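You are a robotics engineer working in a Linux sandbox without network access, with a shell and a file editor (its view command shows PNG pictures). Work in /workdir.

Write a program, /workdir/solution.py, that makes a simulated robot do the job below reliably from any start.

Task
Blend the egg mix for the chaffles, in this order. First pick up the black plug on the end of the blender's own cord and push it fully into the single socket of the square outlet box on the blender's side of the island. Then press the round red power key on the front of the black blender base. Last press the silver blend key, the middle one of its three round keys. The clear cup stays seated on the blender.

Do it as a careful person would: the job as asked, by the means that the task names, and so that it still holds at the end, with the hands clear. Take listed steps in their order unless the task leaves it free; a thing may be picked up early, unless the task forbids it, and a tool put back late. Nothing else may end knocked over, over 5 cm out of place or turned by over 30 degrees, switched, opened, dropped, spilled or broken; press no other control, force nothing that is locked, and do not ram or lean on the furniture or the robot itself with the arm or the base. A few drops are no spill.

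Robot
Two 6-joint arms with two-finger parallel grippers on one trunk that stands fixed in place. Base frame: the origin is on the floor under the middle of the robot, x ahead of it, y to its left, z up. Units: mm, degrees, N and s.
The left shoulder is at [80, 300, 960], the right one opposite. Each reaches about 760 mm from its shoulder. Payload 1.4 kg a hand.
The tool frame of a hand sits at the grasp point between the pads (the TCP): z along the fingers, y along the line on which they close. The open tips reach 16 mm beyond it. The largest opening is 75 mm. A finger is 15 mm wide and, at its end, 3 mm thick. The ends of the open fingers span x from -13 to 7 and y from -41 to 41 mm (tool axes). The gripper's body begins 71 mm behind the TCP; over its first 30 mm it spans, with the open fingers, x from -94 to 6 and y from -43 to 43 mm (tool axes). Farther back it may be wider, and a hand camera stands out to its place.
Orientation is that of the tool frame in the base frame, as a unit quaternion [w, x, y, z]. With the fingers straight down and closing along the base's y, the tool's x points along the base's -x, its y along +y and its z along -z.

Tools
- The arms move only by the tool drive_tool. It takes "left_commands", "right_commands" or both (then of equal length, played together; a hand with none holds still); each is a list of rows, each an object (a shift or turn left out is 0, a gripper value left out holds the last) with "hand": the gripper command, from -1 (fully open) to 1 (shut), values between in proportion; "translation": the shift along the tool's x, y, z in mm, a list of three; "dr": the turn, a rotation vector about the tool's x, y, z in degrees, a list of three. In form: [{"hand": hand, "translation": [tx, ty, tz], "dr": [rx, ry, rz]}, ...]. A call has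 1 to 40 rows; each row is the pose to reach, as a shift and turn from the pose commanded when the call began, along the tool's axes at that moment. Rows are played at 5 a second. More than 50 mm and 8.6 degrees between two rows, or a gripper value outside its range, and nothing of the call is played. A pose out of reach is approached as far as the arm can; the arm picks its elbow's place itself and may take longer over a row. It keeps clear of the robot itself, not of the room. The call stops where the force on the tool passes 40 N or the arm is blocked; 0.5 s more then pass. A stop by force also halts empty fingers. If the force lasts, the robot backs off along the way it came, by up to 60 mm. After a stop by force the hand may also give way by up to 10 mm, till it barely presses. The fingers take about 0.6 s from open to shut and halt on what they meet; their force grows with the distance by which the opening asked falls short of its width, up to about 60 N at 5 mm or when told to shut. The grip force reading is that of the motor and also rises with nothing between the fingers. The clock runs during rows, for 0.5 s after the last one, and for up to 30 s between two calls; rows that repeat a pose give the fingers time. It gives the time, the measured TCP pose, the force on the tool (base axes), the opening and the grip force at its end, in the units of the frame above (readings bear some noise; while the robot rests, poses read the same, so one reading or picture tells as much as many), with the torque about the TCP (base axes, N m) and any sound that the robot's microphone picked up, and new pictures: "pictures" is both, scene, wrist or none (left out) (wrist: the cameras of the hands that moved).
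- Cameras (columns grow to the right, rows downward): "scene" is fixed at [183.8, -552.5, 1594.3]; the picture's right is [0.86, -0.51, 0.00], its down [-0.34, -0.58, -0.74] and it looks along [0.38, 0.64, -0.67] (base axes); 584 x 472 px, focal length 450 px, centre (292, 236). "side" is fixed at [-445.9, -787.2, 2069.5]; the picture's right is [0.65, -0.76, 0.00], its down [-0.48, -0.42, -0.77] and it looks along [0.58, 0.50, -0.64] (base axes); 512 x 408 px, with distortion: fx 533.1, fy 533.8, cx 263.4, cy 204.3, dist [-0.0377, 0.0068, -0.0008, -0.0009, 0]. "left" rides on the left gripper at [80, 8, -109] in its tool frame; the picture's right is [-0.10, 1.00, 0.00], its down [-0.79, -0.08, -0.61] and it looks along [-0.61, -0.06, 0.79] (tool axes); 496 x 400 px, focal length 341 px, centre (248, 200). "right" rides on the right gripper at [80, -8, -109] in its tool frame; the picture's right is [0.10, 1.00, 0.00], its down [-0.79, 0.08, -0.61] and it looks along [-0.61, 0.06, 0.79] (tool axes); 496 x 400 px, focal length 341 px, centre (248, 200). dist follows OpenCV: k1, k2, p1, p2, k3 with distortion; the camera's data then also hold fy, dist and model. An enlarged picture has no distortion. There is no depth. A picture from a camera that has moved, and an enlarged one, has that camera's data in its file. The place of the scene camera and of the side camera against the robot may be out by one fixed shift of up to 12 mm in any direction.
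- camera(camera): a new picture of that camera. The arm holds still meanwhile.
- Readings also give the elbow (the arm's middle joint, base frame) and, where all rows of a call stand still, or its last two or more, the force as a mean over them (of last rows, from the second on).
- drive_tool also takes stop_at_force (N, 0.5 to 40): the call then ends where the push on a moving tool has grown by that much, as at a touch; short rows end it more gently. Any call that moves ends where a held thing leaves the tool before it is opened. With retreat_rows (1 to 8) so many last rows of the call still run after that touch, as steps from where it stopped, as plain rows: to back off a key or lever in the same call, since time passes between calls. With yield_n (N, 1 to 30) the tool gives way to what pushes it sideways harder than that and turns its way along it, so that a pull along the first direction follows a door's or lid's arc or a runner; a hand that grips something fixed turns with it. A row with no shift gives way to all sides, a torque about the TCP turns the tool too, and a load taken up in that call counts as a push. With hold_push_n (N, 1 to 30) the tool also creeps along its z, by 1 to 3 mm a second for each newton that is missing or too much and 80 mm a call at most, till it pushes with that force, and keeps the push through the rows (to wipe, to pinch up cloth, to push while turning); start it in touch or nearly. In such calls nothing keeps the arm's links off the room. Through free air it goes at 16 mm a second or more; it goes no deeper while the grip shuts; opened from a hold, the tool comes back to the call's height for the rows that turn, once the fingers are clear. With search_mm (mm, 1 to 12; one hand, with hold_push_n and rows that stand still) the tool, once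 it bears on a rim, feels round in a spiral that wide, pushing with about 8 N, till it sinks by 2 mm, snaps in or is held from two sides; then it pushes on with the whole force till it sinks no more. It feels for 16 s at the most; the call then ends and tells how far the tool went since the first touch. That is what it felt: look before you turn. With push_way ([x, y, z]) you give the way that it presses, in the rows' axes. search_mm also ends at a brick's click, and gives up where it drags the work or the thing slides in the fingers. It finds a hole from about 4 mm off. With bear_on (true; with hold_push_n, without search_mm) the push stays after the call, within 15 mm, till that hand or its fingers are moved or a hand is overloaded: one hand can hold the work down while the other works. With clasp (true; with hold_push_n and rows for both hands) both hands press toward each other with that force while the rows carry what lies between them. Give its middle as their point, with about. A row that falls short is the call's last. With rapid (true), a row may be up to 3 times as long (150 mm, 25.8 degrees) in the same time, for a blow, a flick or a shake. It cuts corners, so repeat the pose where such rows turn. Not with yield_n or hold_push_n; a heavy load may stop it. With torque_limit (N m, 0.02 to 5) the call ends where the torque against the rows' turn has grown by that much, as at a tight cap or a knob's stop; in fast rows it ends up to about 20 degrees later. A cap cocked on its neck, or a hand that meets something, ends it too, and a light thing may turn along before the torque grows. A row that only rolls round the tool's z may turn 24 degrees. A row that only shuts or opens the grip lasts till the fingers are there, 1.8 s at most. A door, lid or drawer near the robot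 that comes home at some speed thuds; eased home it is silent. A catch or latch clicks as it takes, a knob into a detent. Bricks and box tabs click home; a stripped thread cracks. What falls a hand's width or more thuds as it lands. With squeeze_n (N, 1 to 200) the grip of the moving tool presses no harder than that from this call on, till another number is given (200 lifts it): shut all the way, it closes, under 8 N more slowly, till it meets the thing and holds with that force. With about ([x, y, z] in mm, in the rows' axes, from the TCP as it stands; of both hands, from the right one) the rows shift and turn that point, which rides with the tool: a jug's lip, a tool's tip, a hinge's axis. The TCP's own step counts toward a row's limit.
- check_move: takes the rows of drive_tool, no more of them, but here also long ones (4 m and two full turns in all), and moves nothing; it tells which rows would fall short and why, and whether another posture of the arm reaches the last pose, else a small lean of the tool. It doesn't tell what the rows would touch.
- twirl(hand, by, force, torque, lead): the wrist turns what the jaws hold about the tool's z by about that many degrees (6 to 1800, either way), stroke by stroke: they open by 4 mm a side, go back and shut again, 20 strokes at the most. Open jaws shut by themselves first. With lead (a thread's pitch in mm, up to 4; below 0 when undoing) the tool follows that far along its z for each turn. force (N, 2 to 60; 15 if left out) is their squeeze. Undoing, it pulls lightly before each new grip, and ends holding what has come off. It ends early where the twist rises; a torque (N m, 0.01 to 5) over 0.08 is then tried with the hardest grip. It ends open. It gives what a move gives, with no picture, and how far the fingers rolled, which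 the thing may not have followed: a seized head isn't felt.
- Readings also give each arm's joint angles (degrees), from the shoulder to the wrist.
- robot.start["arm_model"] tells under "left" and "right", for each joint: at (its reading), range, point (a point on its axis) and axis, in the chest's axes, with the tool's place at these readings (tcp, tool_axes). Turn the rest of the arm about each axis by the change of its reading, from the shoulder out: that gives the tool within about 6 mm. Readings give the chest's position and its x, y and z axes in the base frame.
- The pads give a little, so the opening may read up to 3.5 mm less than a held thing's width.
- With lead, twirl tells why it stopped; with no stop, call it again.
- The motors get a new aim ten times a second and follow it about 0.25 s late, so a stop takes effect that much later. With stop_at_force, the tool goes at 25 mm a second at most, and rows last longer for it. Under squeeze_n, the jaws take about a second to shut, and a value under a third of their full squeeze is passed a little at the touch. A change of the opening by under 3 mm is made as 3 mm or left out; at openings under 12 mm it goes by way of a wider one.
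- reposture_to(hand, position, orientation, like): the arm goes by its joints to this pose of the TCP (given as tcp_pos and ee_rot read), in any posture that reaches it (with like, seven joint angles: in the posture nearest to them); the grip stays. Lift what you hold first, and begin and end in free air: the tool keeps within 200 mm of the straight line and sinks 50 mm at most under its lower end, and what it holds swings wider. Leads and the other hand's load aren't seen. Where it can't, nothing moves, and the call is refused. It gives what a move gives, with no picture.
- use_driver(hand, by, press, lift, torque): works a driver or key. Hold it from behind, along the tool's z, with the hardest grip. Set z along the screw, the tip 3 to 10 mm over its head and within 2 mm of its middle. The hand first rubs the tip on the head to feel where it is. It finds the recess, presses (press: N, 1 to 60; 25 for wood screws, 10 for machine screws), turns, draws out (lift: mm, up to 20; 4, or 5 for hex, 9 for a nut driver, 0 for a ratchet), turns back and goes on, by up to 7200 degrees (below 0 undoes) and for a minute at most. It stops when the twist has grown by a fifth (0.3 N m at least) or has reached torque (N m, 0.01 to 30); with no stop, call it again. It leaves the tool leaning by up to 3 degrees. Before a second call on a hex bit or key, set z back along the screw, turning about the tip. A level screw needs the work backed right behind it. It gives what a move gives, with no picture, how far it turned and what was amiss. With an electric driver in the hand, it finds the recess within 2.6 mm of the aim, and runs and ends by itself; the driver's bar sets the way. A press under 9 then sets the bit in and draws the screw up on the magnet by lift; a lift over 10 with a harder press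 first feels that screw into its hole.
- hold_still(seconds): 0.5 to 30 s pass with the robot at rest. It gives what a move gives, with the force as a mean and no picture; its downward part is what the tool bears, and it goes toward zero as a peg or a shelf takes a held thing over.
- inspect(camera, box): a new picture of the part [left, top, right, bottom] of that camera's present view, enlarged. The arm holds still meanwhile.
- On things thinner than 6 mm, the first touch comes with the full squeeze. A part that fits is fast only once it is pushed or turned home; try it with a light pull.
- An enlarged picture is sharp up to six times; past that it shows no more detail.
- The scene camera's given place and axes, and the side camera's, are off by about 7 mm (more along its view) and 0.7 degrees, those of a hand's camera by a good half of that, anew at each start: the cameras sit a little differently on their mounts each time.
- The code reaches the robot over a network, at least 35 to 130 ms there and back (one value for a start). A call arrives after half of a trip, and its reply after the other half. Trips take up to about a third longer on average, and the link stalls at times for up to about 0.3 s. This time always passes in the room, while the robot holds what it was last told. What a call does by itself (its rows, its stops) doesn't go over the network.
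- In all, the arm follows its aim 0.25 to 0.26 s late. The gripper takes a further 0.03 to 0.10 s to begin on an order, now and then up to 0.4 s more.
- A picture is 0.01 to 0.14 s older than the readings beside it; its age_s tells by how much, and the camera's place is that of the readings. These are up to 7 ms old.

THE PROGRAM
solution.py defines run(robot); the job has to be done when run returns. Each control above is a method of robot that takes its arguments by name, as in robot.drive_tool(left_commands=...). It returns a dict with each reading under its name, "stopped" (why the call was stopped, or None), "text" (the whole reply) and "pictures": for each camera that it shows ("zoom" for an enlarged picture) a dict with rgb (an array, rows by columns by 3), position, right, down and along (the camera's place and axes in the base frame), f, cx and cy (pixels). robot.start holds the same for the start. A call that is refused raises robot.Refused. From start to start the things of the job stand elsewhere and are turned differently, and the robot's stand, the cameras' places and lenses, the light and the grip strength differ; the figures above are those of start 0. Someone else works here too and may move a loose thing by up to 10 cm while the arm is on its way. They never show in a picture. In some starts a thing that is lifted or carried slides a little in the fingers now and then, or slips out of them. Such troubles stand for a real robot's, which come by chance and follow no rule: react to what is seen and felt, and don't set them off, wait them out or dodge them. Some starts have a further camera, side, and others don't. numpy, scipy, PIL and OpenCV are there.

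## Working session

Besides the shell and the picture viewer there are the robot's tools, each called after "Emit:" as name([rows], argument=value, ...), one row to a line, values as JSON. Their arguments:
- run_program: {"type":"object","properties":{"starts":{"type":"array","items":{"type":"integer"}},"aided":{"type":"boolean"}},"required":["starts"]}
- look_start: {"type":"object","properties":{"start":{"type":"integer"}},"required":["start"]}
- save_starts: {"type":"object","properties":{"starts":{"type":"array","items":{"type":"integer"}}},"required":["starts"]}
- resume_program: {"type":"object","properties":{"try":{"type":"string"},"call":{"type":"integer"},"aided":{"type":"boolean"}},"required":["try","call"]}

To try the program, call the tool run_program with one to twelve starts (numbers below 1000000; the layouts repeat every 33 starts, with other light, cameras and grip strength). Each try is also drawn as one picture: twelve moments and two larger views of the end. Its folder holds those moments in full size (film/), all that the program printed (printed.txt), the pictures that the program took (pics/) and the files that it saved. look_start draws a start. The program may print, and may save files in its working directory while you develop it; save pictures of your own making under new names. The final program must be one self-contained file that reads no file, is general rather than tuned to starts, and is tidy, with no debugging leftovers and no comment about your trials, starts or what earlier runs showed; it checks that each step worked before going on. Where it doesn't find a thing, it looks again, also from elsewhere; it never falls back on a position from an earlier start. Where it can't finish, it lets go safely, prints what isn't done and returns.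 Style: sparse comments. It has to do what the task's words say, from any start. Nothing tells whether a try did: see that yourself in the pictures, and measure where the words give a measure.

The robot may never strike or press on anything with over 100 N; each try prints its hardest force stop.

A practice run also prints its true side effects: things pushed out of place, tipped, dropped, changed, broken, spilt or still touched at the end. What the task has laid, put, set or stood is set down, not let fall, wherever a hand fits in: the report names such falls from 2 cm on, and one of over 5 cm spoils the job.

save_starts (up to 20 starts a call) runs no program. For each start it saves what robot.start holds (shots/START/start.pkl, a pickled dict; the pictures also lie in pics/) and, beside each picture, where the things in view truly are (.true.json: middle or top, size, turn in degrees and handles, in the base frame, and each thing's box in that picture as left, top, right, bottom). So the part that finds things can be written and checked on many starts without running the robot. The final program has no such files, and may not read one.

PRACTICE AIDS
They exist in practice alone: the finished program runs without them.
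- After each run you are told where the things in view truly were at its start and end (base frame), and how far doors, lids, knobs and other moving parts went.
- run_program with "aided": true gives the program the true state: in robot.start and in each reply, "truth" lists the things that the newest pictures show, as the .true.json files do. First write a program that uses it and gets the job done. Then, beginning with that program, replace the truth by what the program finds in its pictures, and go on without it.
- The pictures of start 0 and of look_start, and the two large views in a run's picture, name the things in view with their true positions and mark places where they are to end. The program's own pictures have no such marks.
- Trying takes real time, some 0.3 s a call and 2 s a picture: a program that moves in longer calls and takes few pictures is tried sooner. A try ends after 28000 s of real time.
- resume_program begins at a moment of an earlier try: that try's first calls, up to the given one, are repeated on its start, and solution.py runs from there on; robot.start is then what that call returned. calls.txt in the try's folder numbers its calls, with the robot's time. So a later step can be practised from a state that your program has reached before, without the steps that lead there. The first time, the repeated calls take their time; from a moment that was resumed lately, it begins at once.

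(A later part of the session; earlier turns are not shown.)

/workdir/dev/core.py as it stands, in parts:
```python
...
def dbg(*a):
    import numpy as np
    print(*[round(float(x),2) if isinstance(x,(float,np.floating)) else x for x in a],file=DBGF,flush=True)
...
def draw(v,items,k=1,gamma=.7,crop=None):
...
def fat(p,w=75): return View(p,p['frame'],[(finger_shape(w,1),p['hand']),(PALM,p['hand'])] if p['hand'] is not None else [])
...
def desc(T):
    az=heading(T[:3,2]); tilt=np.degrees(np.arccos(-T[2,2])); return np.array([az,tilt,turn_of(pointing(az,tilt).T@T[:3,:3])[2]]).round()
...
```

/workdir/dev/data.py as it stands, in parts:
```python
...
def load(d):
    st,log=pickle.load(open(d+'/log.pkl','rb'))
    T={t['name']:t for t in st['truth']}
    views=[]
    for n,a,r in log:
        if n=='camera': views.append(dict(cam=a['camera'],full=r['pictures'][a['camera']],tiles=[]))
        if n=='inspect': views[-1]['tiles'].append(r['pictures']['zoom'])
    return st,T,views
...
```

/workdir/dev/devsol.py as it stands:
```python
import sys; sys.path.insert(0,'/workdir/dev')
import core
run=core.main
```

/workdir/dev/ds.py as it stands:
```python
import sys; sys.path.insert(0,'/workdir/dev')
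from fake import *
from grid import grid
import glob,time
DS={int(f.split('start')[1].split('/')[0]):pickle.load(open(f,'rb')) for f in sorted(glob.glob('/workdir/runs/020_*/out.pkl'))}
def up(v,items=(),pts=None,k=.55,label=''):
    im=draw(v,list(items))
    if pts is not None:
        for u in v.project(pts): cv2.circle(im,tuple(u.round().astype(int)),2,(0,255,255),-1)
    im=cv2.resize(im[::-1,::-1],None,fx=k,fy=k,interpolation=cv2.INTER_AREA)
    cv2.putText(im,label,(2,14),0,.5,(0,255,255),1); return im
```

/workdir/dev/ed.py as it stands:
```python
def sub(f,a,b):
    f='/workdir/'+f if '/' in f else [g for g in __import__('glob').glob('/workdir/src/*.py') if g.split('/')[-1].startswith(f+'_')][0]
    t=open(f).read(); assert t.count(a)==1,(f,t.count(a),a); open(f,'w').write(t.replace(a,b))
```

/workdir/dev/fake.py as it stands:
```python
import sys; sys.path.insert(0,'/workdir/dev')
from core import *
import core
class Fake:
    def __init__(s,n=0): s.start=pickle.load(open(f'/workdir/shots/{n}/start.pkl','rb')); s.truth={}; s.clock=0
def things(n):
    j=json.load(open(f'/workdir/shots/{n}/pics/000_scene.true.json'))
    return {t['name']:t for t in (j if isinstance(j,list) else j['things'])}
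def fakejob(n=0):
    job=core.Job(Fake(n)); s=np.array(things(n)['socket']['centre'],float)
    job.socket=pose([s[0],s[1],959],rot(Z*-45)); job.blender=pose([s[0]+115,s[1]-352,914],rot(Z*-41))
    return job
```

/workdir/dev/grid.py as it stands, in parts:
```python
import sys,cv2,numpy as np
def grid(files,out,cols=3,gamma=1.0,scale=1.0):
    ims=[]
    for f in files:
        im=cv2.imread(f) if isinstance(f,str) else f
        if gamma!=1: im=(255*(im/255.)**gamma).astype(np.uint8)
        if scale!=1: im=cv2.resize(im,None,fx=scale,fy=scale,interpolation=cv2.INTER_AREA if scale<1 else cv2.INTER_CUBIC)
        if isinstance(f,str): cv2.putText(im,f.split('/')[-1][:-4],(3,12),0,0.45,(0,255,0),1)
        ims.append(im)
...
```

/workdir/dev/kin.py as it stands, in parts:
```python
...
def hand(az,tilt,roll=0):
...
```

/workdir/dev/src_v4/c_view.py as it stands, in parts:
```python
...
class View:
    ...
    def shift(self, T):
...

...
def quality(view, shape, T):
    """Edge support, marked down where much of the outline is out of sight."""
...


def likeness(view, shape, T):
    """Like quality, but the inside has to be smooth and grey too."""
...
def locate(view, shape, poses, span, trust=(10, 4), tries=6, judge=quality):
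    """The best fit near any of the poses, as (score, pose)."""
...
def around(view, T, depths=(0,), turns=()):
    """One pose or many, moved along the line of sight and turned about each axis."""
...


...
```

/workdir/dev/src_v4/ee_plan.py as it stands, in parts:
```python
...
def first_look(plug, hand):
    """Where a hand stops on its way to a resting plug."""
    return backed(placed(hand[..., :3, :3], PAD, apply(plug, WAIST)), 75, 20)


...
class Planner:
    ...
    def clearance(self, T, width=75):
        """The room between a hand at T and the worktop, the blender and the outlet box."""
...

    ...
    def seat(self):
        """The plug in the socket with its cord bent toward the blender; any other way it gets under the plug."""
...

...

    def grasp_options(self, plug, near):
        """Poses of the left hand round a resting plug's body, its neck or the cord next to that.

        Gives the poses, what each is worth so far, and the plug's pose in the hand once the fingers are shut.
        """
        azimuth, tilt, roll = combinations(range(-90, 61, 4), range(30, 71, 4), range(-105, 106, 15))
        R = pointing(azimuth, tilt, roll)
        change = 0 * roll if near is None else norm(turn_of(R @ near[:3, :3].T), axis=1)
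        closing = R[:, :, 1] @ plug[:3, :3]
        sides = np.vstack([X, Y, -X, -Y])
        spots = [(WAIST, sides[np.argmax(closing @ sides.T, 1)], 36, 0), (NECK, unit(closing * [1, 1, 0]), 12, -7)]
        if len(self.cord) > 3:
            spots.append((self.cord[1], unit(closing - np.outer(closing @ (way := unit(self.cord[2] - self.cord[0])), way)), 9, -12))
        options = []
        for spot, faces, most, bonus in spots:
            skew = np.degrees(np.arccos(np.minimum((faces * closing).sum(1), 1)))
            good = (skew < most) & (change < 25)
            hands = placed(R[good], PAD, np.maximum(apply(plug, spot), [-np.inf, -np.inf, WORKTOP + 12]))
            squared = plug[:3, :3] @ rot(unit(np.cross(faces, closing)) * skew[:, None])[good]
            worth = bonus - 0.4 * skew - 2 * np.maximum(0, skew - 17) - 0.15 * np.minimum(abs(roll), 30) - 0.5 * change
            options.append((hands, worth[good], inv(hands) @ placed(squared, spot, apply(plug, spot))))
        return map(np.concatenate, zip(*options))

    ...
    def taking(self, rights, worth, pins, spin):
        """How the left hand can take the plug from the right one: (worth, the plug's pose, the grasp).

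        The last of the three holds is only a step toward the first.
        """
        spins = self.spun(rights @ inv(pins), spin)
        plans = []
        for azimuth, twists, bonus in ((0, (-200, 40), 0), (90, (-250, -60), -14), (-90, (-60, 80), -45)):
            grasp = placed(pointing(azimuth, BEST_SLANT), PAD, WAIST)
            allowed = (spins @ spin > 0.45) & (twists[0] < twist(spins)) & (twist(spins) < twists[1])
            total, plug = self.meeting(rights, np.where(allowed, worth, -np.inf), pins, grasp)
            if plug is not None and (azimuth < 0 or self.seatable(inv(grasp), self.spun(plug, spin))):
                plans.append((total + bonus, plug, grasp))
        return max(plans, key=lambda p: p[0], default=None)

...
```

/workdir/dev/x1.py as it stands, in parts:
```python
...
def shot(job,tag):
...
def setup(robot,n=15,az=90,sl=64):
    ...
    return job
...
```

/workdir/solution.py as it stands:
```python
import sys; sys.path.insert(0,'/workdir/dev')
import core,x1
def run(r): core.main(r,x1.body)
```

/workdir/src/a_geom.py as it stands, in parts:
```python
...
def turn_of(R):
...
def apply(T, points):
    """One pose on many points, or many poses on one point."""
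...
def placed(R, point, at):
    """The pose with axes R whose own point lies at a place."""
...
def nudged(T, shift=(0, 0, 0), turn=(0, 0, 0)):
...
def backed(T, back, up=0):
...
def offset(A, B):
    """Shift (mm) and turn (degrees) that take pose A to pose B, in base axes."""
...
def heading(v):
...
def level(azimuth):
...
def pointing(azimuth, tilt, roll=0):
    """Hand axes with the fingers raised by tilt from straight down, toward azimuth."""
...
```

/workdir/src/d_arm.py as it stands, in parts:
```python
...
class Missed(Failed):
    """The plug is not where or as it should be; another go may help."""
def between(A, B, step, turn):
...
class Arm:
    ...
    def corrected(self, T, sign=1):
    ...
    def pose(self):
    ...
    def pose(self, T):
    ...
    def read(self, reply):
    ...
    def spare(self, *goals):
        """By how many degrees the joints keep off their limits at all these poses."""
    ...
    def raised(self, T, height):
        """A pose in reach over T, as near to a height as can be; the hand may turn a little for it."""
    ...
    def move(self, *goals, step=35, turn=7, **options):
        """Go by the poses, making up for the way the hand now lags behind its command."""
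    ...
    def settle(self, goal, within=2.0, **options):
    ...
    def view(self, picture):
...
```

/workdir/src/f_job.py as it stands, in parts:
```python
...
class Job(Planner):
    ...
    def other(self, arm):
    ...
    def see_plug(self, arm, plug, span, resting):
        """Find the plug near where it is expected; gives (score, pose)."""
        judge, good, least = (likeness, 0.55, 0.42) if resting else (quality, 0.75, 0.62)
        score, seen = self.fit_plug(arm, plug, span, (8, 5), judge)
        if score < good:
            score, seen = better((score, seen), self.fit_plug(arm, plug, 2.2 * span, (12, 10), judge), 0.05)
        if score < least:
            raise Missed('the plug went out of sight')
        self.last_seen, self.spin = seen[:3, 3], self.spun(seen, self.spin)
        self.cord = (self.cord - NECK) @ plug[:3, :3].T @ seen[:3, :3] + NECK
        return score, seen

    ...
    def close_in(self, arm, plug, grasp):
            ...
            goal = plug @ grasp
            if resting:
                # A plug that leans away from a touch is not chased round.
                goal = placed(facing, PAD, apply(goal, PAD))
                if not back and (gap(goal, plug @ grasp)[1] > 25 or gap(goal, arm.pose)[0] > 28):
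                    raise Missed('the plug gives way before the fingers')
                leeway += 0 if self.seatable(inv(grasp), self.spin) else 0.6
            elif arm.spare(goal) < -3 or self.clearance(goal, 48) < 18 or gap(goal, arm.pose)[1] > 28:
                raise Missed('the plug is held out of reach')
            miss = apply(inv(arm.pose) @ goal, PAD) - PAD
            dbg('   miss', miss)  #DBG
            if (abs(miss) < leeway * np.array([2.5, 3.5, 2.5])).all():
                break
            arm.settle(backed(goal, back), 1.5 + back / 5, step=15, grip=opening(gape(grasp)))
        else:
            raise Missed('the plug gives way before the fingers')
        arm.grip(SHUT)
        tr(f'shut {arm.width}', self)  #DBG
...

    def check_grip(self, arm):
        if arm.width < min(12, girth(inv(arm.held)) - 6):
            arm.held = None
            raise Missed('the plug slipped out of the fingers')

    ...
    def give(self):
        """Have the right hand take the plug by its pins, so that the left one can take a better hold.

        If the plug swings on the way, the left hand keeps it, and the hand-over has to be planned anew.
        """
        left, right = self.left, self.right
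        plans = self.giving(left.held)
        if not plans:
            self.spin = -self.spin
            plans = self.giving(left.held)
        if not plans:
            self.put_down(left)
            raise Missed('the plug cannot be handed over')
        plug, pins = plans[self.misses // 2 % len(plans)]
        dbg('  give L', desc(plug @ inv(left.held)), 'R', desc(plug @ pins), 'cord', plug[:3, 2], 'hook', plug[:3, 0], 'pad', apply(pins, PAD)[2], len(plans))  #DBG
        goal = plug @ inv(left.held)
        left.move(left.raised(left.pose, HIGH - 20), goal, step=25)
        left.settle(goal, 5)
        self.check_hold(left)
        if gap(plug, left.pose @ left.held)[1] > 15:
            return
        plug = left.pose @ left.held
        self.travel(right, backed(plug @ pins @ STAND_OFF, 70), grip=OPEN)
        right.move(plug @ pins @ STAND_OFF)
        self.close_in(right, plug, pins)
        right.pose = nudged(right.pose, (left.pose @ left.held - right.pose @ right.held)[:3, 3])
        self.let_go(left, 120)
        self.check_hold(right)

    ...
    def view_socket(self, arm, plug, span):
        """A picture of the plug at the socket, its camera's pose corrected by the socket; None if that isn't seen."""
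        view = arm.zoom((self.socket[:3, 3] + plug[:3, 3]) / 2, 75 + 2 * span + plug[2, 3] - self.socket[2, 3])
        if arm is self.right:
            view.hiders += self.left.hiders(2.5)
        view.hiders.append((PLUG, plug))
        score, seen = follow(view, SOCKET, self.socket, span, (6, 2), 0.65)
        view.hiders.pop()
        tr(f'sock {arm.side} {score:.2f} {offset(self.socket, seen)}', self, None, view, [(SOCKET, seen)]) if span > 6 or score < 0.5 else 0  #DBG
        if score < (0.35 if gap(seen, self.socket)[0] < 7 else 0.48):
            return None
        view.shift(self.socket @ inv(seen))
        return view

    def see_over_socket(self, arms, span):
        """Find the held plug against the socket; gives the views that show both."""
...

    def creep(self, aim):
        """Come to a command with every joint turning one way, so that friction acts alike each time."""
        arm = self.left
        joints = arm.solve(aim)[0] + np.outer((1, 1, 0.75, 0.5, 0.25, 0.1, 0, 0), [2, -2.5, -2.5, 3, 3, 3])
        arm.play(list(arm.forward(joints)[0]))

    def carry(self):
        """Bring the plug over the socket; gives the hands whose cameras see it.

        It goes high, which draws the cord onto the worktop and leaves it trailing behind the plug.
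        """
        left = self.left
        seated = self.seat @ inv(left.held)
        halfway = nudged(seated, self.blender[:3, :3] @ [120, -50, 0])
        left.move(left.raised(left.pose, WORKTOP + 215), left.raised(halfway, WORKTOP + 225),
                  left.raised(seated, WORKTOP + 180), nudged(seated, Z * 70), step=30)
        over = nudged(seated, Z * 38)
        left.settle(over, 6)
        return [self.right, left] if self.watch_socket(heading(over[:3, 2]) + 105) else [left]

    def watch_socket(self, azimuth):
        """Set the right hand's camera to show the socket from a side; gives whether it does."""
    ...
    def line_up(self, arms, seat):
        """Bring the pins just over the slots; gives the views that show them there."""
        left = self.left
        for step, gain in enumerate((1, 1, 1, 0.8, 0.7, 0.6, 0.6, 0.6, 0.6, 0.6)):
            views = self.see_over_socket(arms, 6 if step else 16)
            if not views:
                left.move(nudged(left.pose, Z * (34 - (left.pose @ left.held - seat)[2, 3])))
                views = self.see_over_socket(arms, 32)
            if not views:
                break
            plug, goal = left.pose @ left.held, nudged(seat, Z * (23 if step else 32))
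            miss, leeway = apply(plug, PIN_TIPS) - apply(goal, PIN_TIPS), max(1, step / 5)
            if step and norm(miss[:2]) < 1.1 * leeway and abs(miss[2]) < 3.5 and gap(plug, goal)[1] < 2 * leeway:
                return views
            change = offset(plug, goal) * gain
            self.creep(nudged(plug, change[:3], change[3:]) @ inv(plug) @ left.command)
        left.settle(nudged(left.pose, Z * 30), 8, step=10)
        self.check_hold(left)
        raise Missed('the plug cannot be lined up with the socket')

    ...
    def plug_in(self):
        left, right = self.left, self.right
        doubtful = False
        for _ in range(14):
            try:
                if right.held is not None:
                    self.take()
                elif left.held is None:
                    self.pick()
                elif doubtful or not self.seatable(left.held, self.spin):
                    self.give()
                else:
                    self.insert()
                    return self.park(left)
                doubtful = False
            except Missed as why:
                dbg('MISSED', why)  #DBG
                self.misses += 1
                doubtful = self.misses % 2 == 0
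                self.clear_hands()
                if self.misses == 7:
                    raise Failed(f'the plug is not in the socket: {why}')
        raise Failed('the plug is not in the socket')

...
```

View /workdir/runs/034_start114/x.png

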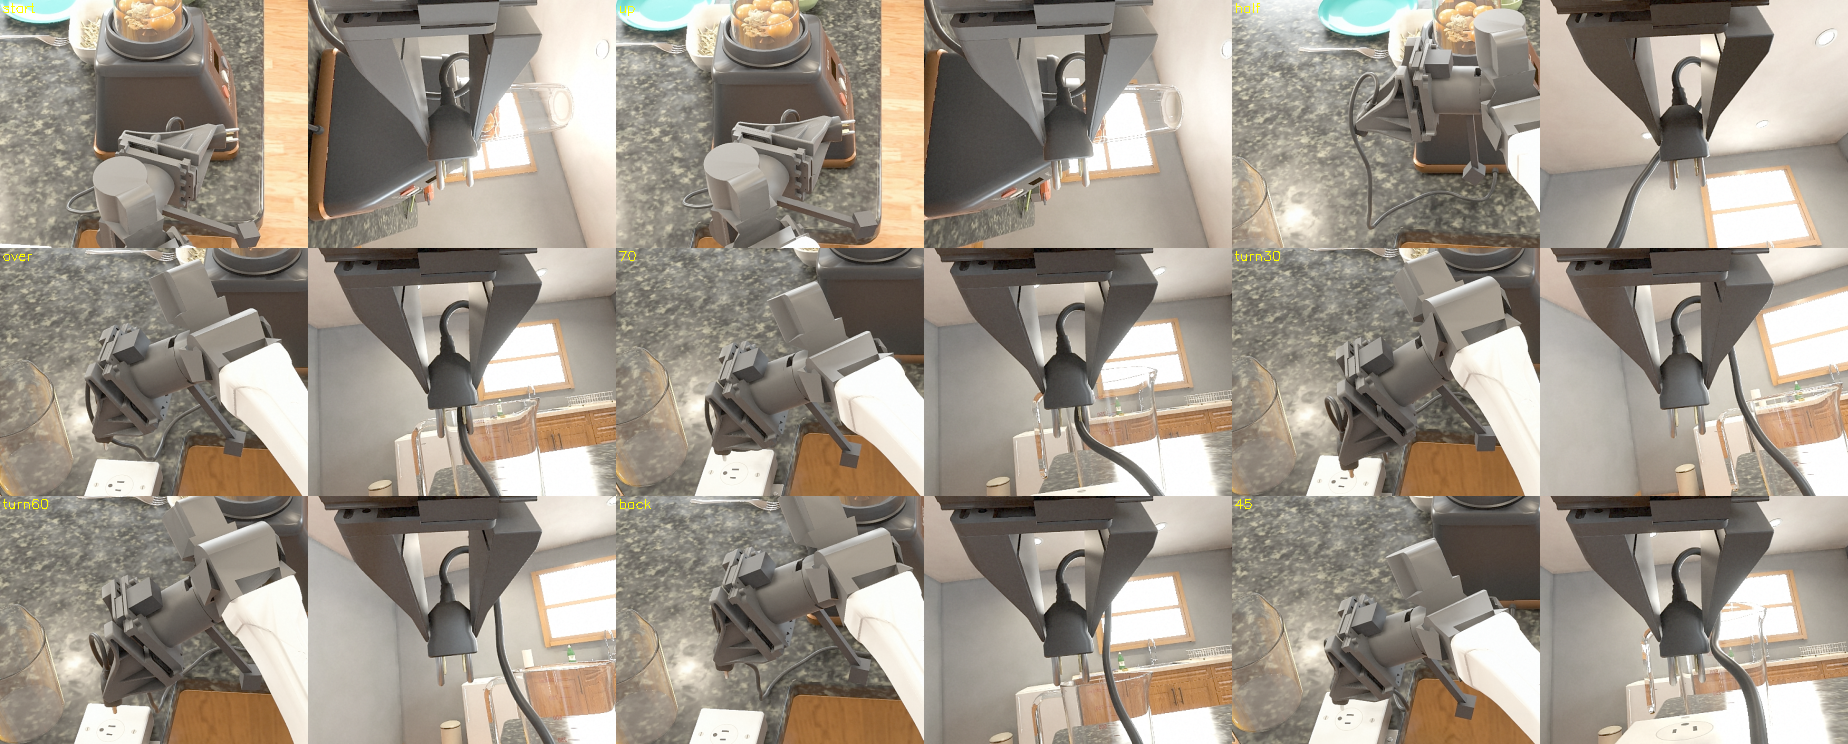

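```bash
cd /workdir; cat > dev/x2.py <<'E'
from x1 import *
def leaned(job,T,by):
    return placed(rot(job.seat[:3,1]*by)@T[:3,:3],PAD,apply(T,PAD))
def body(robot):
    import x1
    job=setup(robot,N); left=job.left; start=left.pose
    seated=job.seat@inv(left.held)
    halfway=nudged(seated,job.blender[:3,:3]@[120,-50,0])
    R=left.raised; W=WORKTOP
    V={'now':lambda:[R(halfway,W+225),R(seated,W+180),nudged(seated,Z*70)],
       'lean':lambda:[R(leaned(job,halfway,45),W+225),R(leaned(job,seated,45),W+200),nudged(leaned(job,seated,30),Z*70)],
       'drag':lambda:[R(halfway,W+225),R(seated,W+220),nudged(halfway,Z*80),nudged(seated,Z*60)],
       'both':lambda:[R(leaned(job,halfway,45),W+225),R(leaned(job,seated,45),W+220),nudged(leaned(job,halfway,30),Z*80),nudged(seated,Z*60)]}
    for name in ORDER:
        w=V[name](); print(name,[int(left.spare(T)) for T in w],[int(job.clearance(T,30)) for T in w])
        left.move(R(left.pose,W+215),*w,step=30); left.settle(nudged(seated,Z*32),6); shot(job,name)
        left.move(nudged(seated,Z*70),R(halfway,W+200),start,nudged(start,Z*-30),step=30)
N=15; ORDER=['lean','now','drag','now','both','now']
E
sed -i 's/x1/x2/g' solution.py
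```

```text
(no output)
```

Emit:
resume_program(try="033_start114", call=88, aided=true)

```text
start 114: the program ran to its end; ended at 226 s after 33 calls; force stops 0; side effects: blender plug is still touched; blender cord is still touched; picture: runs/035_start114/film.png
truly, at the start (base frame, mm): blender plug middle [600.0, 139.0, 929.0], turned 33.0 degrees; socket middle [624.0, 349.0, 948.0], turned 135.0 degrees; power key middle [655.0, -51.0, 1016.0], slid to -0.0 (shut 0.0, open 2.0); blend key middle [682.0, -75.0, 1016.0], slid to -0.0 (shut 0.0, open 2.0); blender cord middle [669.0, 151.0, 928.0]; measuring jug middle [747.0, 422.0, 986.0], turned 135.0 degrees; pulse key middle [710.0, -98.0, 1016.0], slid to -0.0 (shut 0.0, open 2.0)
truly, at the end (base frame, mm): blender plug middle [549.0, 71.0, 1047.0], turned 62.0 degrees; socket middle [624.0, 349.0, 948.0], turned 135.0 degrees; power key middle [655.0, -51.0, 1016.0], slid to -0.0 (shut 0.0, open 2.0); blend key middle [682.0, -75.0, 1016.0], slid to -0.0 (shut 0.0, open 2.0); blender cord middle [633.0, 152.0, 965.0]; blender base middle [740.0, -3.0, 1020.0], turned 139.0 degrees; blender lid middle [756.0, 10.0, 1107.0], turned 139.0 degrees; pulse key middle [710.0, -98.0, 1016.0], slid to -0.0 (shut 0.0, open 2.0); blender cup middle [756.0, 10.0, 1195.0], turned 139.0 degrees; measuring jug middle [747.0, 422.0, 986.0], turned 135.0 degrees
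truly, parts that move: power key slides from 0 (shut) to 2 (open) mm: -0 at the start, -0 to -0 on the way, -0 at the end; blend key slides from 0 (shut) to 2 (open) mm: -0 at the start, -0 to -0 on the way, -0 at the end; pulse key slides from 0 (shut) to 2 (open) mm: -0 at the start, -0 to -0 on the way, -0 at the end
lean [7, 28, 18] [26, 103, 64]
lean [47. 64.  2.] [625. 352. 987.] [  6.  33.  74.  21. 136.  28.] 29.2
now [18, 36, 39] [77, 89, 72]
now [45. 64. -0.] [625. 349. 994.] [  6.  32.  75.  21. 134.  28.] 29.2
drag [18, 12, -100, 39] [77, 125, 73, 62]
drag [45. 65. -1.] [ 624.  350. 1001.] [  6.  30.  76.  20. 134.  28.] 29.2
now [18, 36, 39] [77, 89, 72]
now [45. 64. -0.] [624. 350. 992.] [  6.  31.  76.  21. 134.  28.] 29.2
both [7, 19, -100, 39] [26, 123, 22, 62]
both [46. 64.  2.] [624. 352. 986.] [  6.  33.  74.  21. 135.  28.] 29.2
now [18, 36, 39] [77, 89, 72]
now [45. 64. -1.] [624. 350. 996.] [  6.  31.  76.  21. 134.  28.] 29.2
```

View /workdir/runs/035_start114/x.png

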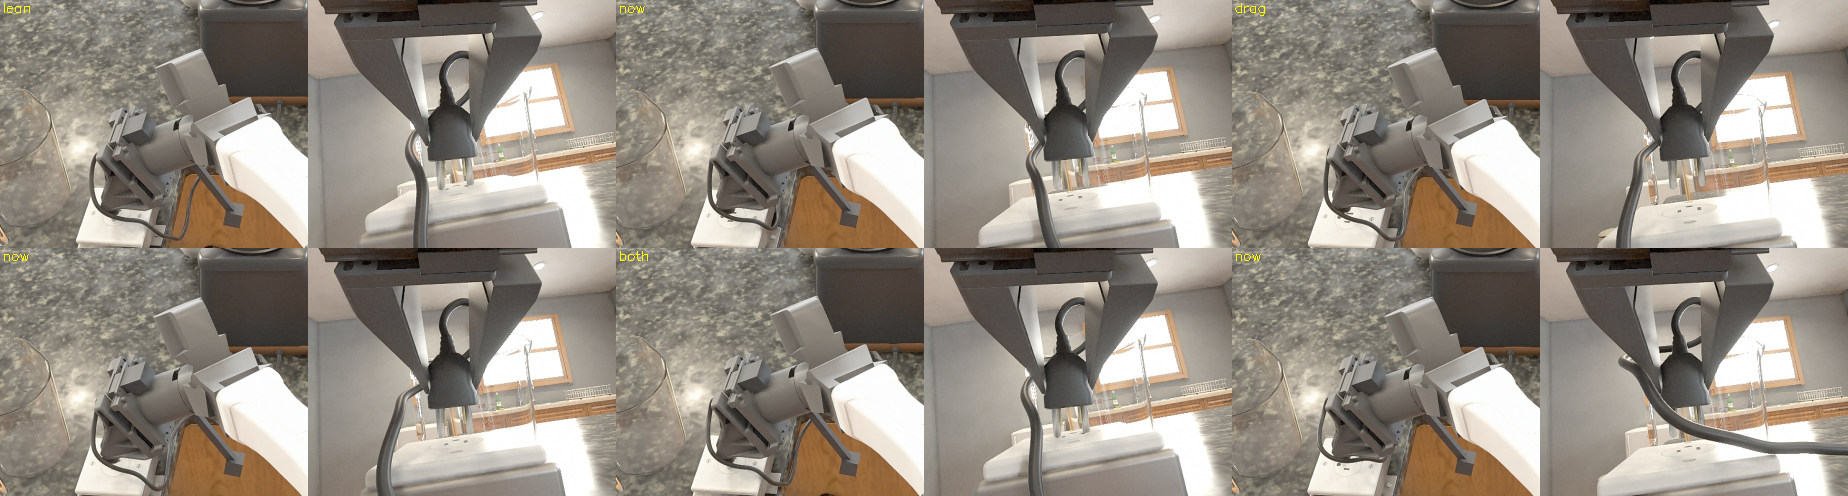

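```bash
cd /workdir; cat > dev/x2.py <<'E'
from x1 import *
def body(robot):
    jobs=open('/workdir/dev/queue.txt').read().split(); open('/workdir/dev/queue.txt','w').write(' '.join(jobs[1:]))
    name,N,sl=jobs[0].split(':')
    job=setup(robot,int(N),90,int(sl)); left=job.left; start=left.pose
    seated=job.seat@inv(left.held)
    B=lambda x,y:nudged(seated,job.blender[:3,:3]@[x,y,0])
    R=left.raised; W=WORKTOP
    V={'now':lambda:[R(B(120,-50),W+225),R(seated,W+180),nudged(seated,Z*70)],
       'direct':lambda:[R(B(0,-60),W+215),nudged(seated,Z*70)],
       'round':lambda:[R(B(120,-50),W+225),R(B(20,-90),W+250),R(B(-50,-30),W+230),nudged(seated,Z*70)],
       'far':lambda:[R(B(120,-50),W+225),R(B(-60,0),W+270),nudged(seated,Z*70)]}
    w=V[name](); print(name,[int(left.spare(T)) for T in w],[desc(T).tolist()+T[:3,3].round().tolist() for T in w])
    left.move(R(left.pose,W+215),*w,step=30); left.settle(nudged(seated,Z*28),6); shot(job,name+N)
E
echo "direct:15:64 round:15:64 far:15:64" > dev/queue.txt; grep -nE " 12[0-9]\.[0-9] s" runs/033_start116/calls.txt
```

```text
83:83 122.4 s drive_tool
84:84 122.5 s inspect
85:85 128.8 s drive_tool
86:86 129.8 s drive_tool
87:87 129.9 s inspect
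```

Emit:
resume_program(try="033_start114", call=88)

```text
start 114: the program ran to its end; ended at 143 s after 4 calls; force stops 0; side effects: blender plug is still touched; picture: runs/036_start114/film.png
truly, at the start (base frame, mm): blender plug middle [600.0, 139.0, 929.0], turned 33.0 degrees; socket middle [624.0, 349.0, 948.0], turned 135.0 degrees; power key middle [655.0, -51.0, 1016.0], slid to -0.0 (shut 0.0, open 2.0); blend key middle [682.0, -75.0, 1016.0], slid to -0.0 (shut 0.0, open 2.0); blender cord middle [669.0, 151.0, 928.0]; measuring jug middle [747.0, 422.0, 986.0], turned 135.0 degrees; pulse key middle [710.0, -98.0, 1016.0], slid to -0.0 (shut 0.0, open 2.0)
truly, at the end (base frame, mm): blender plug middle [629.0, 344.0, 993.0], turned 135.0 degrees; socket middle [624.0, 349.0, 948.0], turned 135.0 degrees; power key middle [655.0, -51.0, 1016.0], slid to -0.0 (shut 0.0, open 2.0); blend key middle [682.0, -75.0, 1016.0], slid to -0.0 (shut 0.0, open 2.0); blender cord middle [642.0, 229.0, 962.0]; measuring jug middle [747.0, 422.0, 986.0], turned 135.0 degrees; blender base middle [740.0, -3.0, 1020.0], turned 139.0 degrees; blender lid middle [756.0, 10.0, 1107.0], turned 139.0 degrees; pulse key middle [710.0, -98.0, 1016.0], slid to -0.0 (shut 0.0, open 2.0); blender cup middle [756.0, 10.0, 1195.0], turned 139.0 degrees
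truly, parts that move: power key slides from 0 (shut) to 2 (open) mm: -0 at the start, -0 to -0 on the way, -0 at the end; blend key slides from 0 (shut) to 2 (open) mm: -0 at the start, -0 to -0 on the way, -0 at the end; pulse key slides from 0 (shut) to 2 (open) mm: -0 at the start, -0 to -0 on the way, -0 at the end
direct [31, 39] [[45.0, 64.0, -0.0, 579.0, 298.0, 1129.0], [45.0, 64.0, -0.0, 618.0, 343.0, 1051.0]]
direct15 [45. 65. -1.] [629. 348. 987.] [  6.  32.  76.  18. 134.  28.] 29.2
```

Emit:
resume_program(try="033_start114", call=88)

```text
start 114: the program ran to its end; ended at 145 s after 4 calls; force stops 0; side effects: blender plug is still touched; picture: runs/037_start114/film.png
truly, at the start (base frame, mm): blender plug middle [600.0, 139.0, 929.0], turned 33.0 degrees; socket middle [624.0, 349.0, 948.0], turned 135.0 degrees; power key middle [655.0, -51.0, 1016.0], slid to -0.0 (shut 0.0, open 2.0); blend key middle [682.0, -75.0, 1016.0], slid to -0.0 (shut 0.0, open 2.0); blender cord middle [669.0, 151.0, 928.0]; measuring jug middle [747.0, 422.0, 986.0], turned 135.0 degrees; pulse key middle [710.0, -98.0, 1016.0], slid to -0.0 (shut 0.0, open 2.0)
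truly, at the end (base frame, mm): blender plug middle [625.0, 347.0, 991.0], turned 136.0 degrees; socket middle [624.0, 349.0, 948.0], turned 135.0 degrees; power key middle [655.0, -51.0, 1016.0], slid to -0.0 (shut 0.0, open 2.0); blend key middle [682.0, -75.0, 1016.0], slid to -0.0 (shut 0.0, open 2.0); blender cord middle [636.0, 232.0, 960.0]; measuring jug middle [747.0, 422.0, 986.0], turned 135.0 degrees; blender base middle [740.0, -3.0, 1020.0], turned 139.0 degrees; blender lid middle [756.0, 10.0, 1107.0], turned 139.0 degrees; pulse key middle [710.0, -98.0, 1016.0], slid to -0.0 (shut 0.0, open 2.0); blender cup middle [756.0, 10.0, 1195.0], turned 139.0 degrees
truly, parts that move: power key slides from 0 (shut) to 2 (open) mm: -0 at the start, -0 to -0 on the way, -0 at the end; blend key slides from 0 (shut) to 2 (open) mm: -0 at the start, -0 to -0 on the way, -0 at the end; pulse key slides from 0 (shut) to 2 (open) mm: -0 at the start, -0 to -0 on the way, -0 at the end
round [18, 25, 37, 39] [[45.0, 88.0, 0.0, 676.0, 227.0, 1139.0], [45.0, 72.0, -0.0, 574.0, 262.0, 1164.0], [45.0, 64.0, -0.0, 561.0, 353.0, 1144.0], [45.0, 64.0, -0.0, 618.0, 343.0, 1051.0]]
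round15 [45. 64.  0.] [625. 349. 986.] [  6.  32.  76.  20. 135.  28.] 29.2
```

Emit:
resume_program(try="033_start114", call=88)

```text
start 114: the program ran to its end; ended at 145 s after 4 calls; force stops 0; side effects: blender plug is still touched; picture: runs/038_start114/film.png
truly, at the start (base frame, mm): blender plug middle [600.0, 139.0, 929.0], turned 33.0 degrees; socket middle [624.0, 349.0, 948.0], turned 135.0 degrees; power key middle [655.0, -51.0, 1016.0], slid to -0.0 (shut 0.0, open 2.0); blend key middle [682.0, -75.0, 1016.0], slid to -0.0 (shut 0.0, open 2.0); blender cord middle [669.0, 151.0, 928.0]; measuring jug middle [747.0, 422.0, 986.0], turned 135.0 degrees; pulse key middle [710.0, -98.0, 1016.0], slid to -0.0 (shut 0.0, open 2.0)
truly, at the end (base frame, mm): blender plug middle [624.0, 347.0, 988.0], turned 136.0 degrees; socket middle [624.0, 349.0, 948.0], turned 135.0 degrees; power key middle [655.0, -51.0, 1016.0], slid to -0.0 (shut 0.0, open 2.0); blend key middle [682.0, -75.0, 1016.0], slid to -0.0 (shut 0.0, open 2.0); blender cord middle [652.0, 229.0, 956.0]; measuring jug middle [747.0, 422.0, 986.0], turned 135.0 degrees; blender base middle [740.0, -3.0, 1020.0], turned 139.0 degrees; blender lid middle [756.0, 10.0, 1107.0], turned 139.0 degrees; pulse key middle [710.0, -98.0, 1016.0], slid to -0.0 (shut 0.0, open 2.0); blender cup middle [756.0, 10.0, 1195.0], turned 139.0 degrees
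truly, parts that move: power key slides from 0 (shut) to 2 (open) mm: -0 at the start, -0 to -0 on the way, -0 at the end; blend key slides from 0 (shut) to 2 (open) mm: -0 at the start, -0 to -0 on the way, -0 at the end; pulse key slides from 0 (shut) to 2 (open) mm: -0 at the start, -0 to -0 on the way, -0 at the end
far [18, 16, 39] [[45.0, 88.0, 0.0, 676.0, 227.0, 1139.0], [45.0, 64.0, -0.0, 573.0, 382.0, 1184.0], [45.0, 64.0, -0.0, 618.0, 343.0, 1051.0]]
far15 [45. 64.  0.] [625. 349. 983.] [  6.  32.  77.  19. 134.  28.] 29.2
```

```bash
cd /workdir; python - <<'E'
import cv2,numpy as np
cv2.imwrite('view/a.png',np.hstack([cv2.imread(f'runs/{r:03d}_start114/x.png')[:,:616] for r in (36,37,38)]))
E
```

```text
(no output)
```

View /workdir/view/a.png

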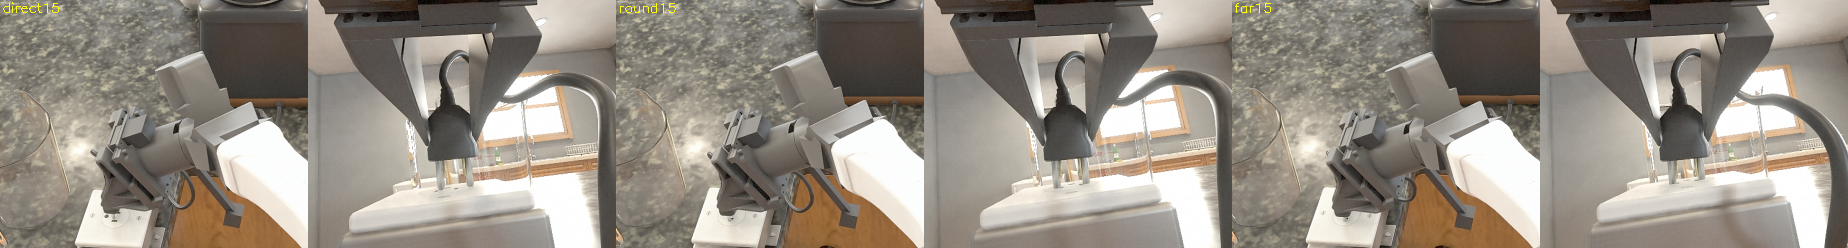

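```bash
cd /workdir/dev; cp devsol.py ../solution.py; python - <<'E'
from ed import sub
sub('d','''        poses = [self.aim] + [self.corrected(T, -1) for T in poses]
        poses = [T for A, B in zip(poses, poses[1:]) for T in between(A, B, 48, 8.3)]
        for first in range(0, len(poses), 40):
            aims = poses[first:first + 40]
''','''        poses = [self.corrected(T, -1) for T in poses]
        while poses:
            poses = [T for A, B in zip([self.aim] + poses, poses) for T in between(A, B, 48, 8.3)]
            aims, poses = poses[:40], poses[40:]
''')
sub('d','''            short = reply['stopped'] or gap(self.reading, aims[-1])[0] > 30
            self.aim = self.reading if short else aims[-1]
''','''            self.aim = aims[-1]
''')
sub('d','''            if short:
                break
''','''            # After a stop, or short of a pose out of reach, the next rows count from where the arm has got to.
            if reply['stopped'] or (gap(self.reading, self.aim)[0] > 20 and self.spare(self.command) < -50):
                self.aim = self.reading
            if reply['stopped']:
                break
''')
E
cat > t40.py <<'E'
from core import *
from grid import grid
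K=[x for x in pickle.load(open('/workdir/runs/033_start81/kept.pkl','rb')) if 'plug' in x]
ims=[]
for i in (4,5,6,7):
    x=K[i]; v=fat(x['view'],32 if i>5 else 75); P=x['plug']; t=x['truth']['blender plug']; c=np.array(t['centre'],float)
    print(i,'found %.2f %.2f'%(quality(v,PLUG,P),likeness(v,PLUG,P)),'dist',norm(apply(P,Z*14.5)-v.eye).round(),'true dist',norm(c-v.eye).round())
    T0=K[3]['plug']; T0=nudged(T0,c-apply(T0,Z*14.5))
    s,T=locate(v,PLUG,around(v,T0,(-20,0,20),(10,20)),25,(10,10),12,likeness)
    print('   near truth %.2f %.2f'%(quality(v,PLUG,T),s),offset(P,T),apply(T,Z*14.5),'spin',turn_of(inv(P)@T))
    if i>4:
        Q=K[i-1]['plug']; Q=nudged(Q,Z*np.clip(WORKTOP-apply(Q,PLUG.corners)[:,2].min(),-12,12)); print('   from prior',offset(Q,T),'to found',offset(Q,P))
    ims.append(draw(v,[(PLUG,P),(PLUG,T)],k=.8)[::-1,::-1].copy())
grid(ims,'/workdir/view/a.png',4)
E
python t40.py
```

```text
4 found 0.75 0.72 dist 213.0 true dist 227.0
   near truth 0.77 0.72 [-0.7 -0.9  0.6 -2.3 -2.4 -5. ] [595.8 134.1 936.6] spin [ 3.7 -4.6 -0.9]
5 found 0.66 0.56 dist 205.0 true dist 228.0
   near truth 0.83 0.75 [15.6 -2.9 -5.4 12.8  4.9  6.4] [600.5 132.5 928.1] spin [-13.5   6.3  -2.5]
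   from prior [ 5.2 -0.1 -2.1 13.8  9.   4.2] to found [-10.4   2.8   3.3   1.3   3.8  -2.6]
6 found 0.61 0.55 dist 185.0 true dist 217.0
   near truth 0.84 0.77 [ 22.4  -6.6 -10.1  14.2  19.7  -2.3] [602.5 128.3 927.3] spin [-22.4  -6.2   7.5]
   from prior [14.8 -8.4 -3.8 14.  13.6 -4.4] to found [-7.6 -1.8  6.3  0.2 -6.3 -1.3]
7 found 0.66 0.56 dist 165.0 true dist 218.0
   near truth 0.83 0.74 [ 41.7 -10.1 -12.5   6.5  10.4  10.2] [603.6 123.  926.2] spin [-13.1   7.2   5.6]
   from prior [27.3 -9.5 -4.6 11.8 12.4 14.3] to found [-14.4   0.6   7.9   5.1   1.8   4.5]
```

View /workdir/view/a.png

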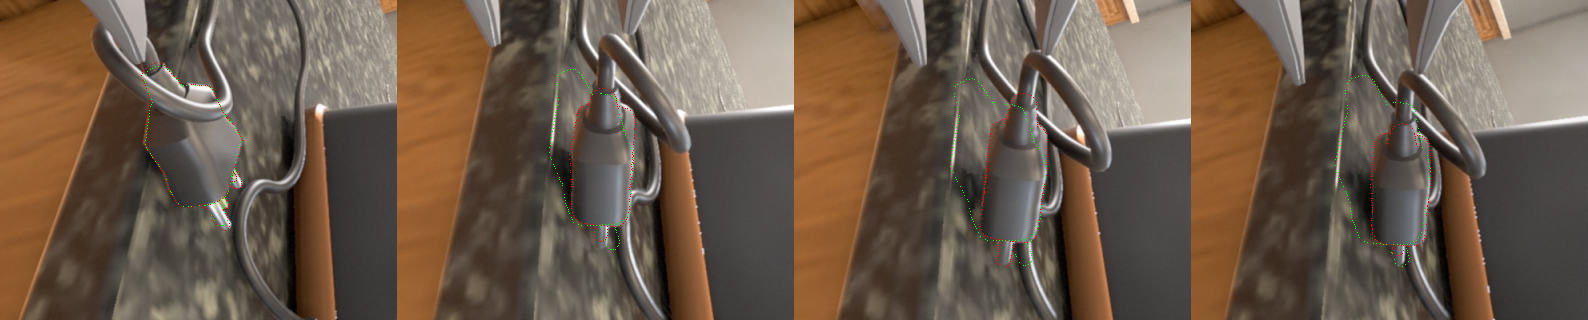

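```bash
cd /workdir/dev; python - <<'E'
from ed import sub
sub('ee','''    return backed(placed(hand[..., :3, :3], PAD, apply(plug, WAIST)), 75, 20)
''','''    facing = placed(hand[..., :3, :3], PAD, apply(plug, WAIST))
    beyond = ((facing - hand)[..., :3, 3] * hand[..., :3, 2]).sum(-1, keepdims=True)
    return backed(facing, 75 + np.maximum(0, beyond), 20)
''')
sub('ee','''        for azimuth, twists, bonus in ((0, (-200, 40), 0), (90, (-250, -60), -14), (-90, (-60, 80), -45)):
            grasp = placed(pointing(azimuth, BEST_SLANT), PAD, WAIST)
''','''        for azimuth, twists, bonus in ((0, (-200, 40), 0), (90, (-250, -60), -14), (-90, (-60, 80), -45)):
            grasp = placed(pointing(azimuth, self.steepest_slant() if azimuth > 0 else BEST_SLANT), PAD, WAIST)
''')
sub('ee','''    def grasp_options(self''','''    def steepest_slant(self):
        """The slant for a hold across the plug's width: the steeper it is, the better the camera sees the socket."""
        slants = np.arange(BEST_SLANT - 7, BEST_SLANT + 1)
        spare = self.left.spare(nudged(self.seat, Z * 35) @ placed(pointing(90, slants - 2), PAD, WAIST))
        return min(slants[spare > 6], default=BEST_SLANT)

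    def grasp_options(self''')
sub('f','(likeness, 0.55, 0.42)','(likeness, 0.66, 0.42)')
sub('f','''                raise Missed('the plug is held out of reach')
''','''                dbg('   reach', arm.spare(goal), self.clearance(goal, 48), gap(goal, arm.pose))  #DBG
                self.agree(arm, plug)
                raise Missed('the plug is held out of reach')
''')
sub('f','''        right.pose = nudged(right.pose, (left.pose @ left.held - right.pose @ right.held)[:3, 3])
''','''        self.agree(right, right.pose @ right.held)
''')
sub('f','''    def check_grip(self, arm):''','''    def agree(self, arm, seen):
        """Correct the right hand's pose so that the hand that sees the plug and the one that holds it place it alike."""
        holder = self.other(arm)
        apart = (holder.pose @ holder.held - seen)[:3, 3]
        self.right.pose = nudged(self.right.pose, apart if arm is self.right else -apart)

    def check_grip(self, arm):''')
sub('f','''        if score < (0.35 if gap(seen, self.socket)[0] < 7 else 0.48):
            return None
        view.shift(self.socket @ inv(seen))
        return view
''','''        shift, turn = gap(arm.reading, self.socket @ inv(seen) @ arm.pose)
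        if shift > 25 or turn > 9: dbg('   far', arm.side, shift, turn)  #DBG
        if score < (0.35 if gap(seen, self.socket)[0] < 7 else 0.48) or shift > 45 or turn > 13:
            return None
        view.shift(self.socket @ inv(seen))
        return view
''')
sub('f','''        It goes high, which draws the cord onto the worktop and leaves it trailing behind the plug.
        """
        left = self.left
        seated = self.seat @ inv(left.held)
        halfway = nudged(seated, self.blender[:3, :3] @ [120, -50, 0])
        left.move(left.raised(left.pose, WORKTOP + 215), left.raised(halfway, WORKTOP + 225),
                  left.raised(seated, WORKTOP + 180), nudged(seated, Z * 70), step=30)
        over = nudged(seated, Z * 38)
        left.settle(over, 6)
        return [self.right, left] if self.watch_socket(heading(over[:3, 2]) + 105) else [left]
''','''        It goes high, which draws the cord onto the worktop, and past the socket, which draws a loop out of it.
        """
        left = self.left
        seated = self.seat @ inv(left.held)
        halfway, past = nudged(seated, apply(self.blender, [(120, -50, 0), (-55, -15, 0)]) - self.blender[:3, 3])
        left.move(left.raised(left.pose, WORKTOP + 215), left.raised(halfway, WORKTOP + 225),
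                  left.raised(past, WORKTOP + 250), nudged(self.hovering(), Z * 32), step=30)
        left.settle(self.hovering(), 6)
        return [self.right, left] if self.watch_socket(heading(seated[:3, 2]) + 105) else [left]

    def hovering(self):
        """The left hand's pose for a first look at the socket; it stands back where no other camera can help."""
        over = nudged(self.seat, Z * 38) @ inv(self.left.held)
        azimuth = heading(over[:3, 2])
        return nudged(over, level(azimuth) * -30) if azimuth > 0 else over
''')
sub('f','''                left.move(nudged(left.pose, Z * (34 - (left.pose @ left.held - seat)[2, 3])))
                views = self.see_over_socket(arms, 32)
''','''                left.settle(self.hovering(), 4)
                views = self.see_over_socket(arms, 32)
''')
sub('f','''            change = offset(plug, goal) * gain
            self.creep(nudged(plug, change[:3], change[3:]) @ inv(plug) @ left.command)
        left.settle(nudged(left.pose, Z * 30), 8, step=10)
''','''            self.creep(goal, gain)
            if (left.pose @ left.held - goal)[2, 3] > 6:
                self.creep(goal, gain)
        left.settle(nudged(left.pose, Z * 30), 8, step=10)
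        left.error = self.errors[0]
''')
sub('f','''    def creep(self, aim):
        """Come to a command with every joint turning one way, so that friction acts alike each time."""
        arm = self.left
''','''    def creep(self, goal, gain):
        """Move the plug toward a goal with every joint coming from one side, so that friction acts alike each time."""
        arm = self.left
        plug = arm.pose @ arm.held
        change = offset(plug, goal) * gain
        aim = nudged(plug, change[:3], change[3:]) @ inv(plug) @ arm.command
''')
sub('f','for _ in range(14):','for _ in range(20):')
sub('f','self.misses == 7','self.misses == 10')
E
cat > t41.py <<'E'
from fake import *
job=fakejob(0)
for sx,sy in ((589,313),(660,313),(624,349),(624,278)):
  job.socket=pose([sx,sy,959],rot(Z*-45)); job.blender=pose([sx+115,sy-352,914],rot(Z*-41))
  print(job.steepest_slant())
  for az in (0,90):
    job.left.held=inv(placed(pointing(az,job.steepest_slant() if az else 58),PAD,WAIST)); seated=job.seat@inv(job.left.held)
    h,p=nudged(seated, apply(job.blender, [(120, -50, 0), (-55, -15, 0)]) - job.blender[:3, 3])
    for T in (job.left.raised(h,WORKTOP+225),job.left.raised(p,WORKTOP+250),nudged(job.hovering(),Z*32),job.hovering()): print('  ',desc(T),T[:3,3].round(),int(job.left.spare(T)),end='')
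    print()
E
python t41.py; python t12.py 2>&1 | tail -30 | cut -c1-170
```

```text
calib left 0.94 [-1.6  1.4 -2.6  0.   0.1 -0. ]
calib right 0.96 [-0.4  0.6 -3.6  0.   0.1 -0. ]
51
   [-45.  74.  -0.] [ 641.  202. 1139.] 36   [-45.  66.  -0.] [ 532.  344. 1164.] 20   [-45.  58.   0.] [ 583.  319. 1052.] 37   [-45.  58.   0.] [ 583.  319. 1020.] 37
   [30. 75. -0.] [ 641.  191. 1139.] 29   [45. 59.  0.] [ 532.  332. 1164.] 19   [45. 51.  0.] [ 562.  286. 1053.] 27   [45. 51.  0.] [ 562.  286. 1021.] 35
57
   [-45.  82.  -0.] [ 712.  202. 1119.] 17   [-45.  74.  -0.] [ 603.  344. 1164.] 21   [-45.  58.   0.] [ 654.  319. 1052.] -100   [-45.  58.   0.] [ 654.  319. 1020.] 12
   [15. 81.  0.] [ 712.  191. 1139.] 23   [45. 73. -0.] [ 603.  332. 1164.] 33   [45. 57.  0.] [ 633.  286. 1052.] 11   [45. 57.  0.] [ 633.  286. 1020.] 29
51
   [-45.  82.  -0.] [ 676.  238. 1139.] 33   [-45.  74.  -0.] [ 567.  380. 1164.] 19   [-45.  58.   0.] [ 618.  355. 1052.] 14   [-45.  58.   0.] [ 618.  355. 1020.] 31
   [30. 75. -0.] [ 676.  227. 1139.] 13   [45. 59.  0.] [ 567.  368. 1164.] 12   [45. 51.  0.] [ 597.  322. 1053.] 26   [45. 51.  0.] [ 597.  322. 1021.] 35
51
   [-45.  74.  -0.] [ 676.  167. 1139.] 4   [-45.  66.  -0.] [ 567.  309. 1164.] 24   [-45.  58.   0.] [ 618.  284. 1052.] 34   [-45.  58.   0.] [ 618.  284. 1020.] 41
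   [15. 75. -0.] [ 676.  156. 1139.] 20   [45. 67. -0.] [ 567.  297. 1164.] 29   [45. 51.  0.] [ 597.  251. 1053.] 7   [45. 51.  0.] [ 597.  251. 1021.] 24
== 50 17 hook -132.0 tilt 67.0 30
  grasp az -14 tilt 58 roll -90 at 59 skew 0 slant 25 girth 9 spare 31 room 14 free 15 sight 0.7 worth -9 twist -177
  give L [ -78.   76. -166.] R [80. 90. 60.] cord [-0.2  1.  -0.2] hook [-0.5  0.1  0.9] [-261.  -92.  147.] 4 tw -151.0 pitch 25.0 -14.0
  take L [-54.  90. -90.] R [50. 90. 90.] cord [ 0.3  1.  -0. ] hook [0. 0. 1.] [-212.  -93.  160.] 30 tw -150.0
  SEAT -91.0
  0.3s 1.0s
== 51 18 hook -53.0 tilt 94.0 29
  grasp az -6 tilt 38 roll 0 at 18 skew 12 slant -57 girth 20 spare 21 room 6 free 21 sight 0.4 worth -15 twist 143
  give L [-69.  52.  35.] R [60. 90. 60.] cord [ 0.1  1.  -0.2] hook [ 0.4 -0.3 -0.9] [-213.  -94.  157.] 4 tw 6.0 pitch 25.0 -14.0
  take L [ -72.   64. -134.] R [50. 90. 45.] cord [ 0.4  0.9 -0.3] hook [ 0.5 -0.5 -0.7] [-180.  -47.  186.] 20 tw -22.0
  SEAT -93.0
  0.1s 0.9s
== 53 20 hook -172.0 tilt 5.0 30
  grasp az -18 tilt 42 roll 0 at 59 skew 4 slant 39 girth 9 spare 21 room 69 free 14 sight 0.8 worth -12 twist 139
  give L [ -77.   66. -115.] R [70. 90. 60.] cord [ 0.3  0.9 -0. ] hook [-0.5  0.2  0.9] [-209.  -94.  160.] 2 tw 171.0 pitch 0.0 -12.0
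  take L [ -56.   65. -107.] R [ 70.  90. -60.] cord [ 0.3  0.9 -0. ] hook [-0.5  0.2 -0.9] [-209.  -94.  160.] 30 tw 51.0
  give L [-37.  90. -90.] R [60. 90. 90.] cord [ 0.1  1.  -0. ] hook [-0. -0. -1.] [-213.  -94.  160.] 5 tw 36.0 pitch 25.0 -14.0
  take L [ -72.   64. -134.] R [50. 90. 45.] cord [ 0.4  0.9 -0.3] hook [ 0.5 -0.5 -0.7] [-179.  -47.  186.] 20 tw -23.0
  SEAT -97.0
  0.3s 1.8s
== 61 28 hook 72.0 tilt 93.0 30
  grasp az -2 tilt 38 roll 15 at 18 skew 26 slant -55 girth 20 spare 18 room 3 free 21 sight 0.4 worth -48 twist 82
  give L [-68.  71.  35.] R [60. 80. 45.] cord [ 0.2  0.9 -0.5] hook [ 0.6 -0.5 -0.7] [-212.  -94.  154.] 4 tw -7.0 pitch 25.0 -14.0
  take L [ -72.   64. -134.] R [50. 90. 45.] cord [ 0.4  0.9 -0.3] hook [ 0.5 -0.5 -0.7] [-210.  -93.  156.] 20 tw -21.0
  SEAT -94.0
  0.4s 0.9s
== 63 30 hook -117.0 tilt 4.0 30
  grasp az -26 tilt 58 roll 0 at 18 skew 0 slant 54 girth 30 spare 66 room 11 free 13 sight 1.0 worth 35 twist -168
  SEAT -94.0
  0.0s 0.0s
```

```bash
cd /workdir/dev; python - <<'E'
from ed import sub
sub('f','''                  left.raised(past, WORKTOP + 250), nudged(self.hovering(), Z * 32), step=30)''','''                  left.raised(past, WORKTOP + 250), left.raised(self.hovering(), WORKTOP + 138), step=30)''')
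E
```

```text
(no output)
```

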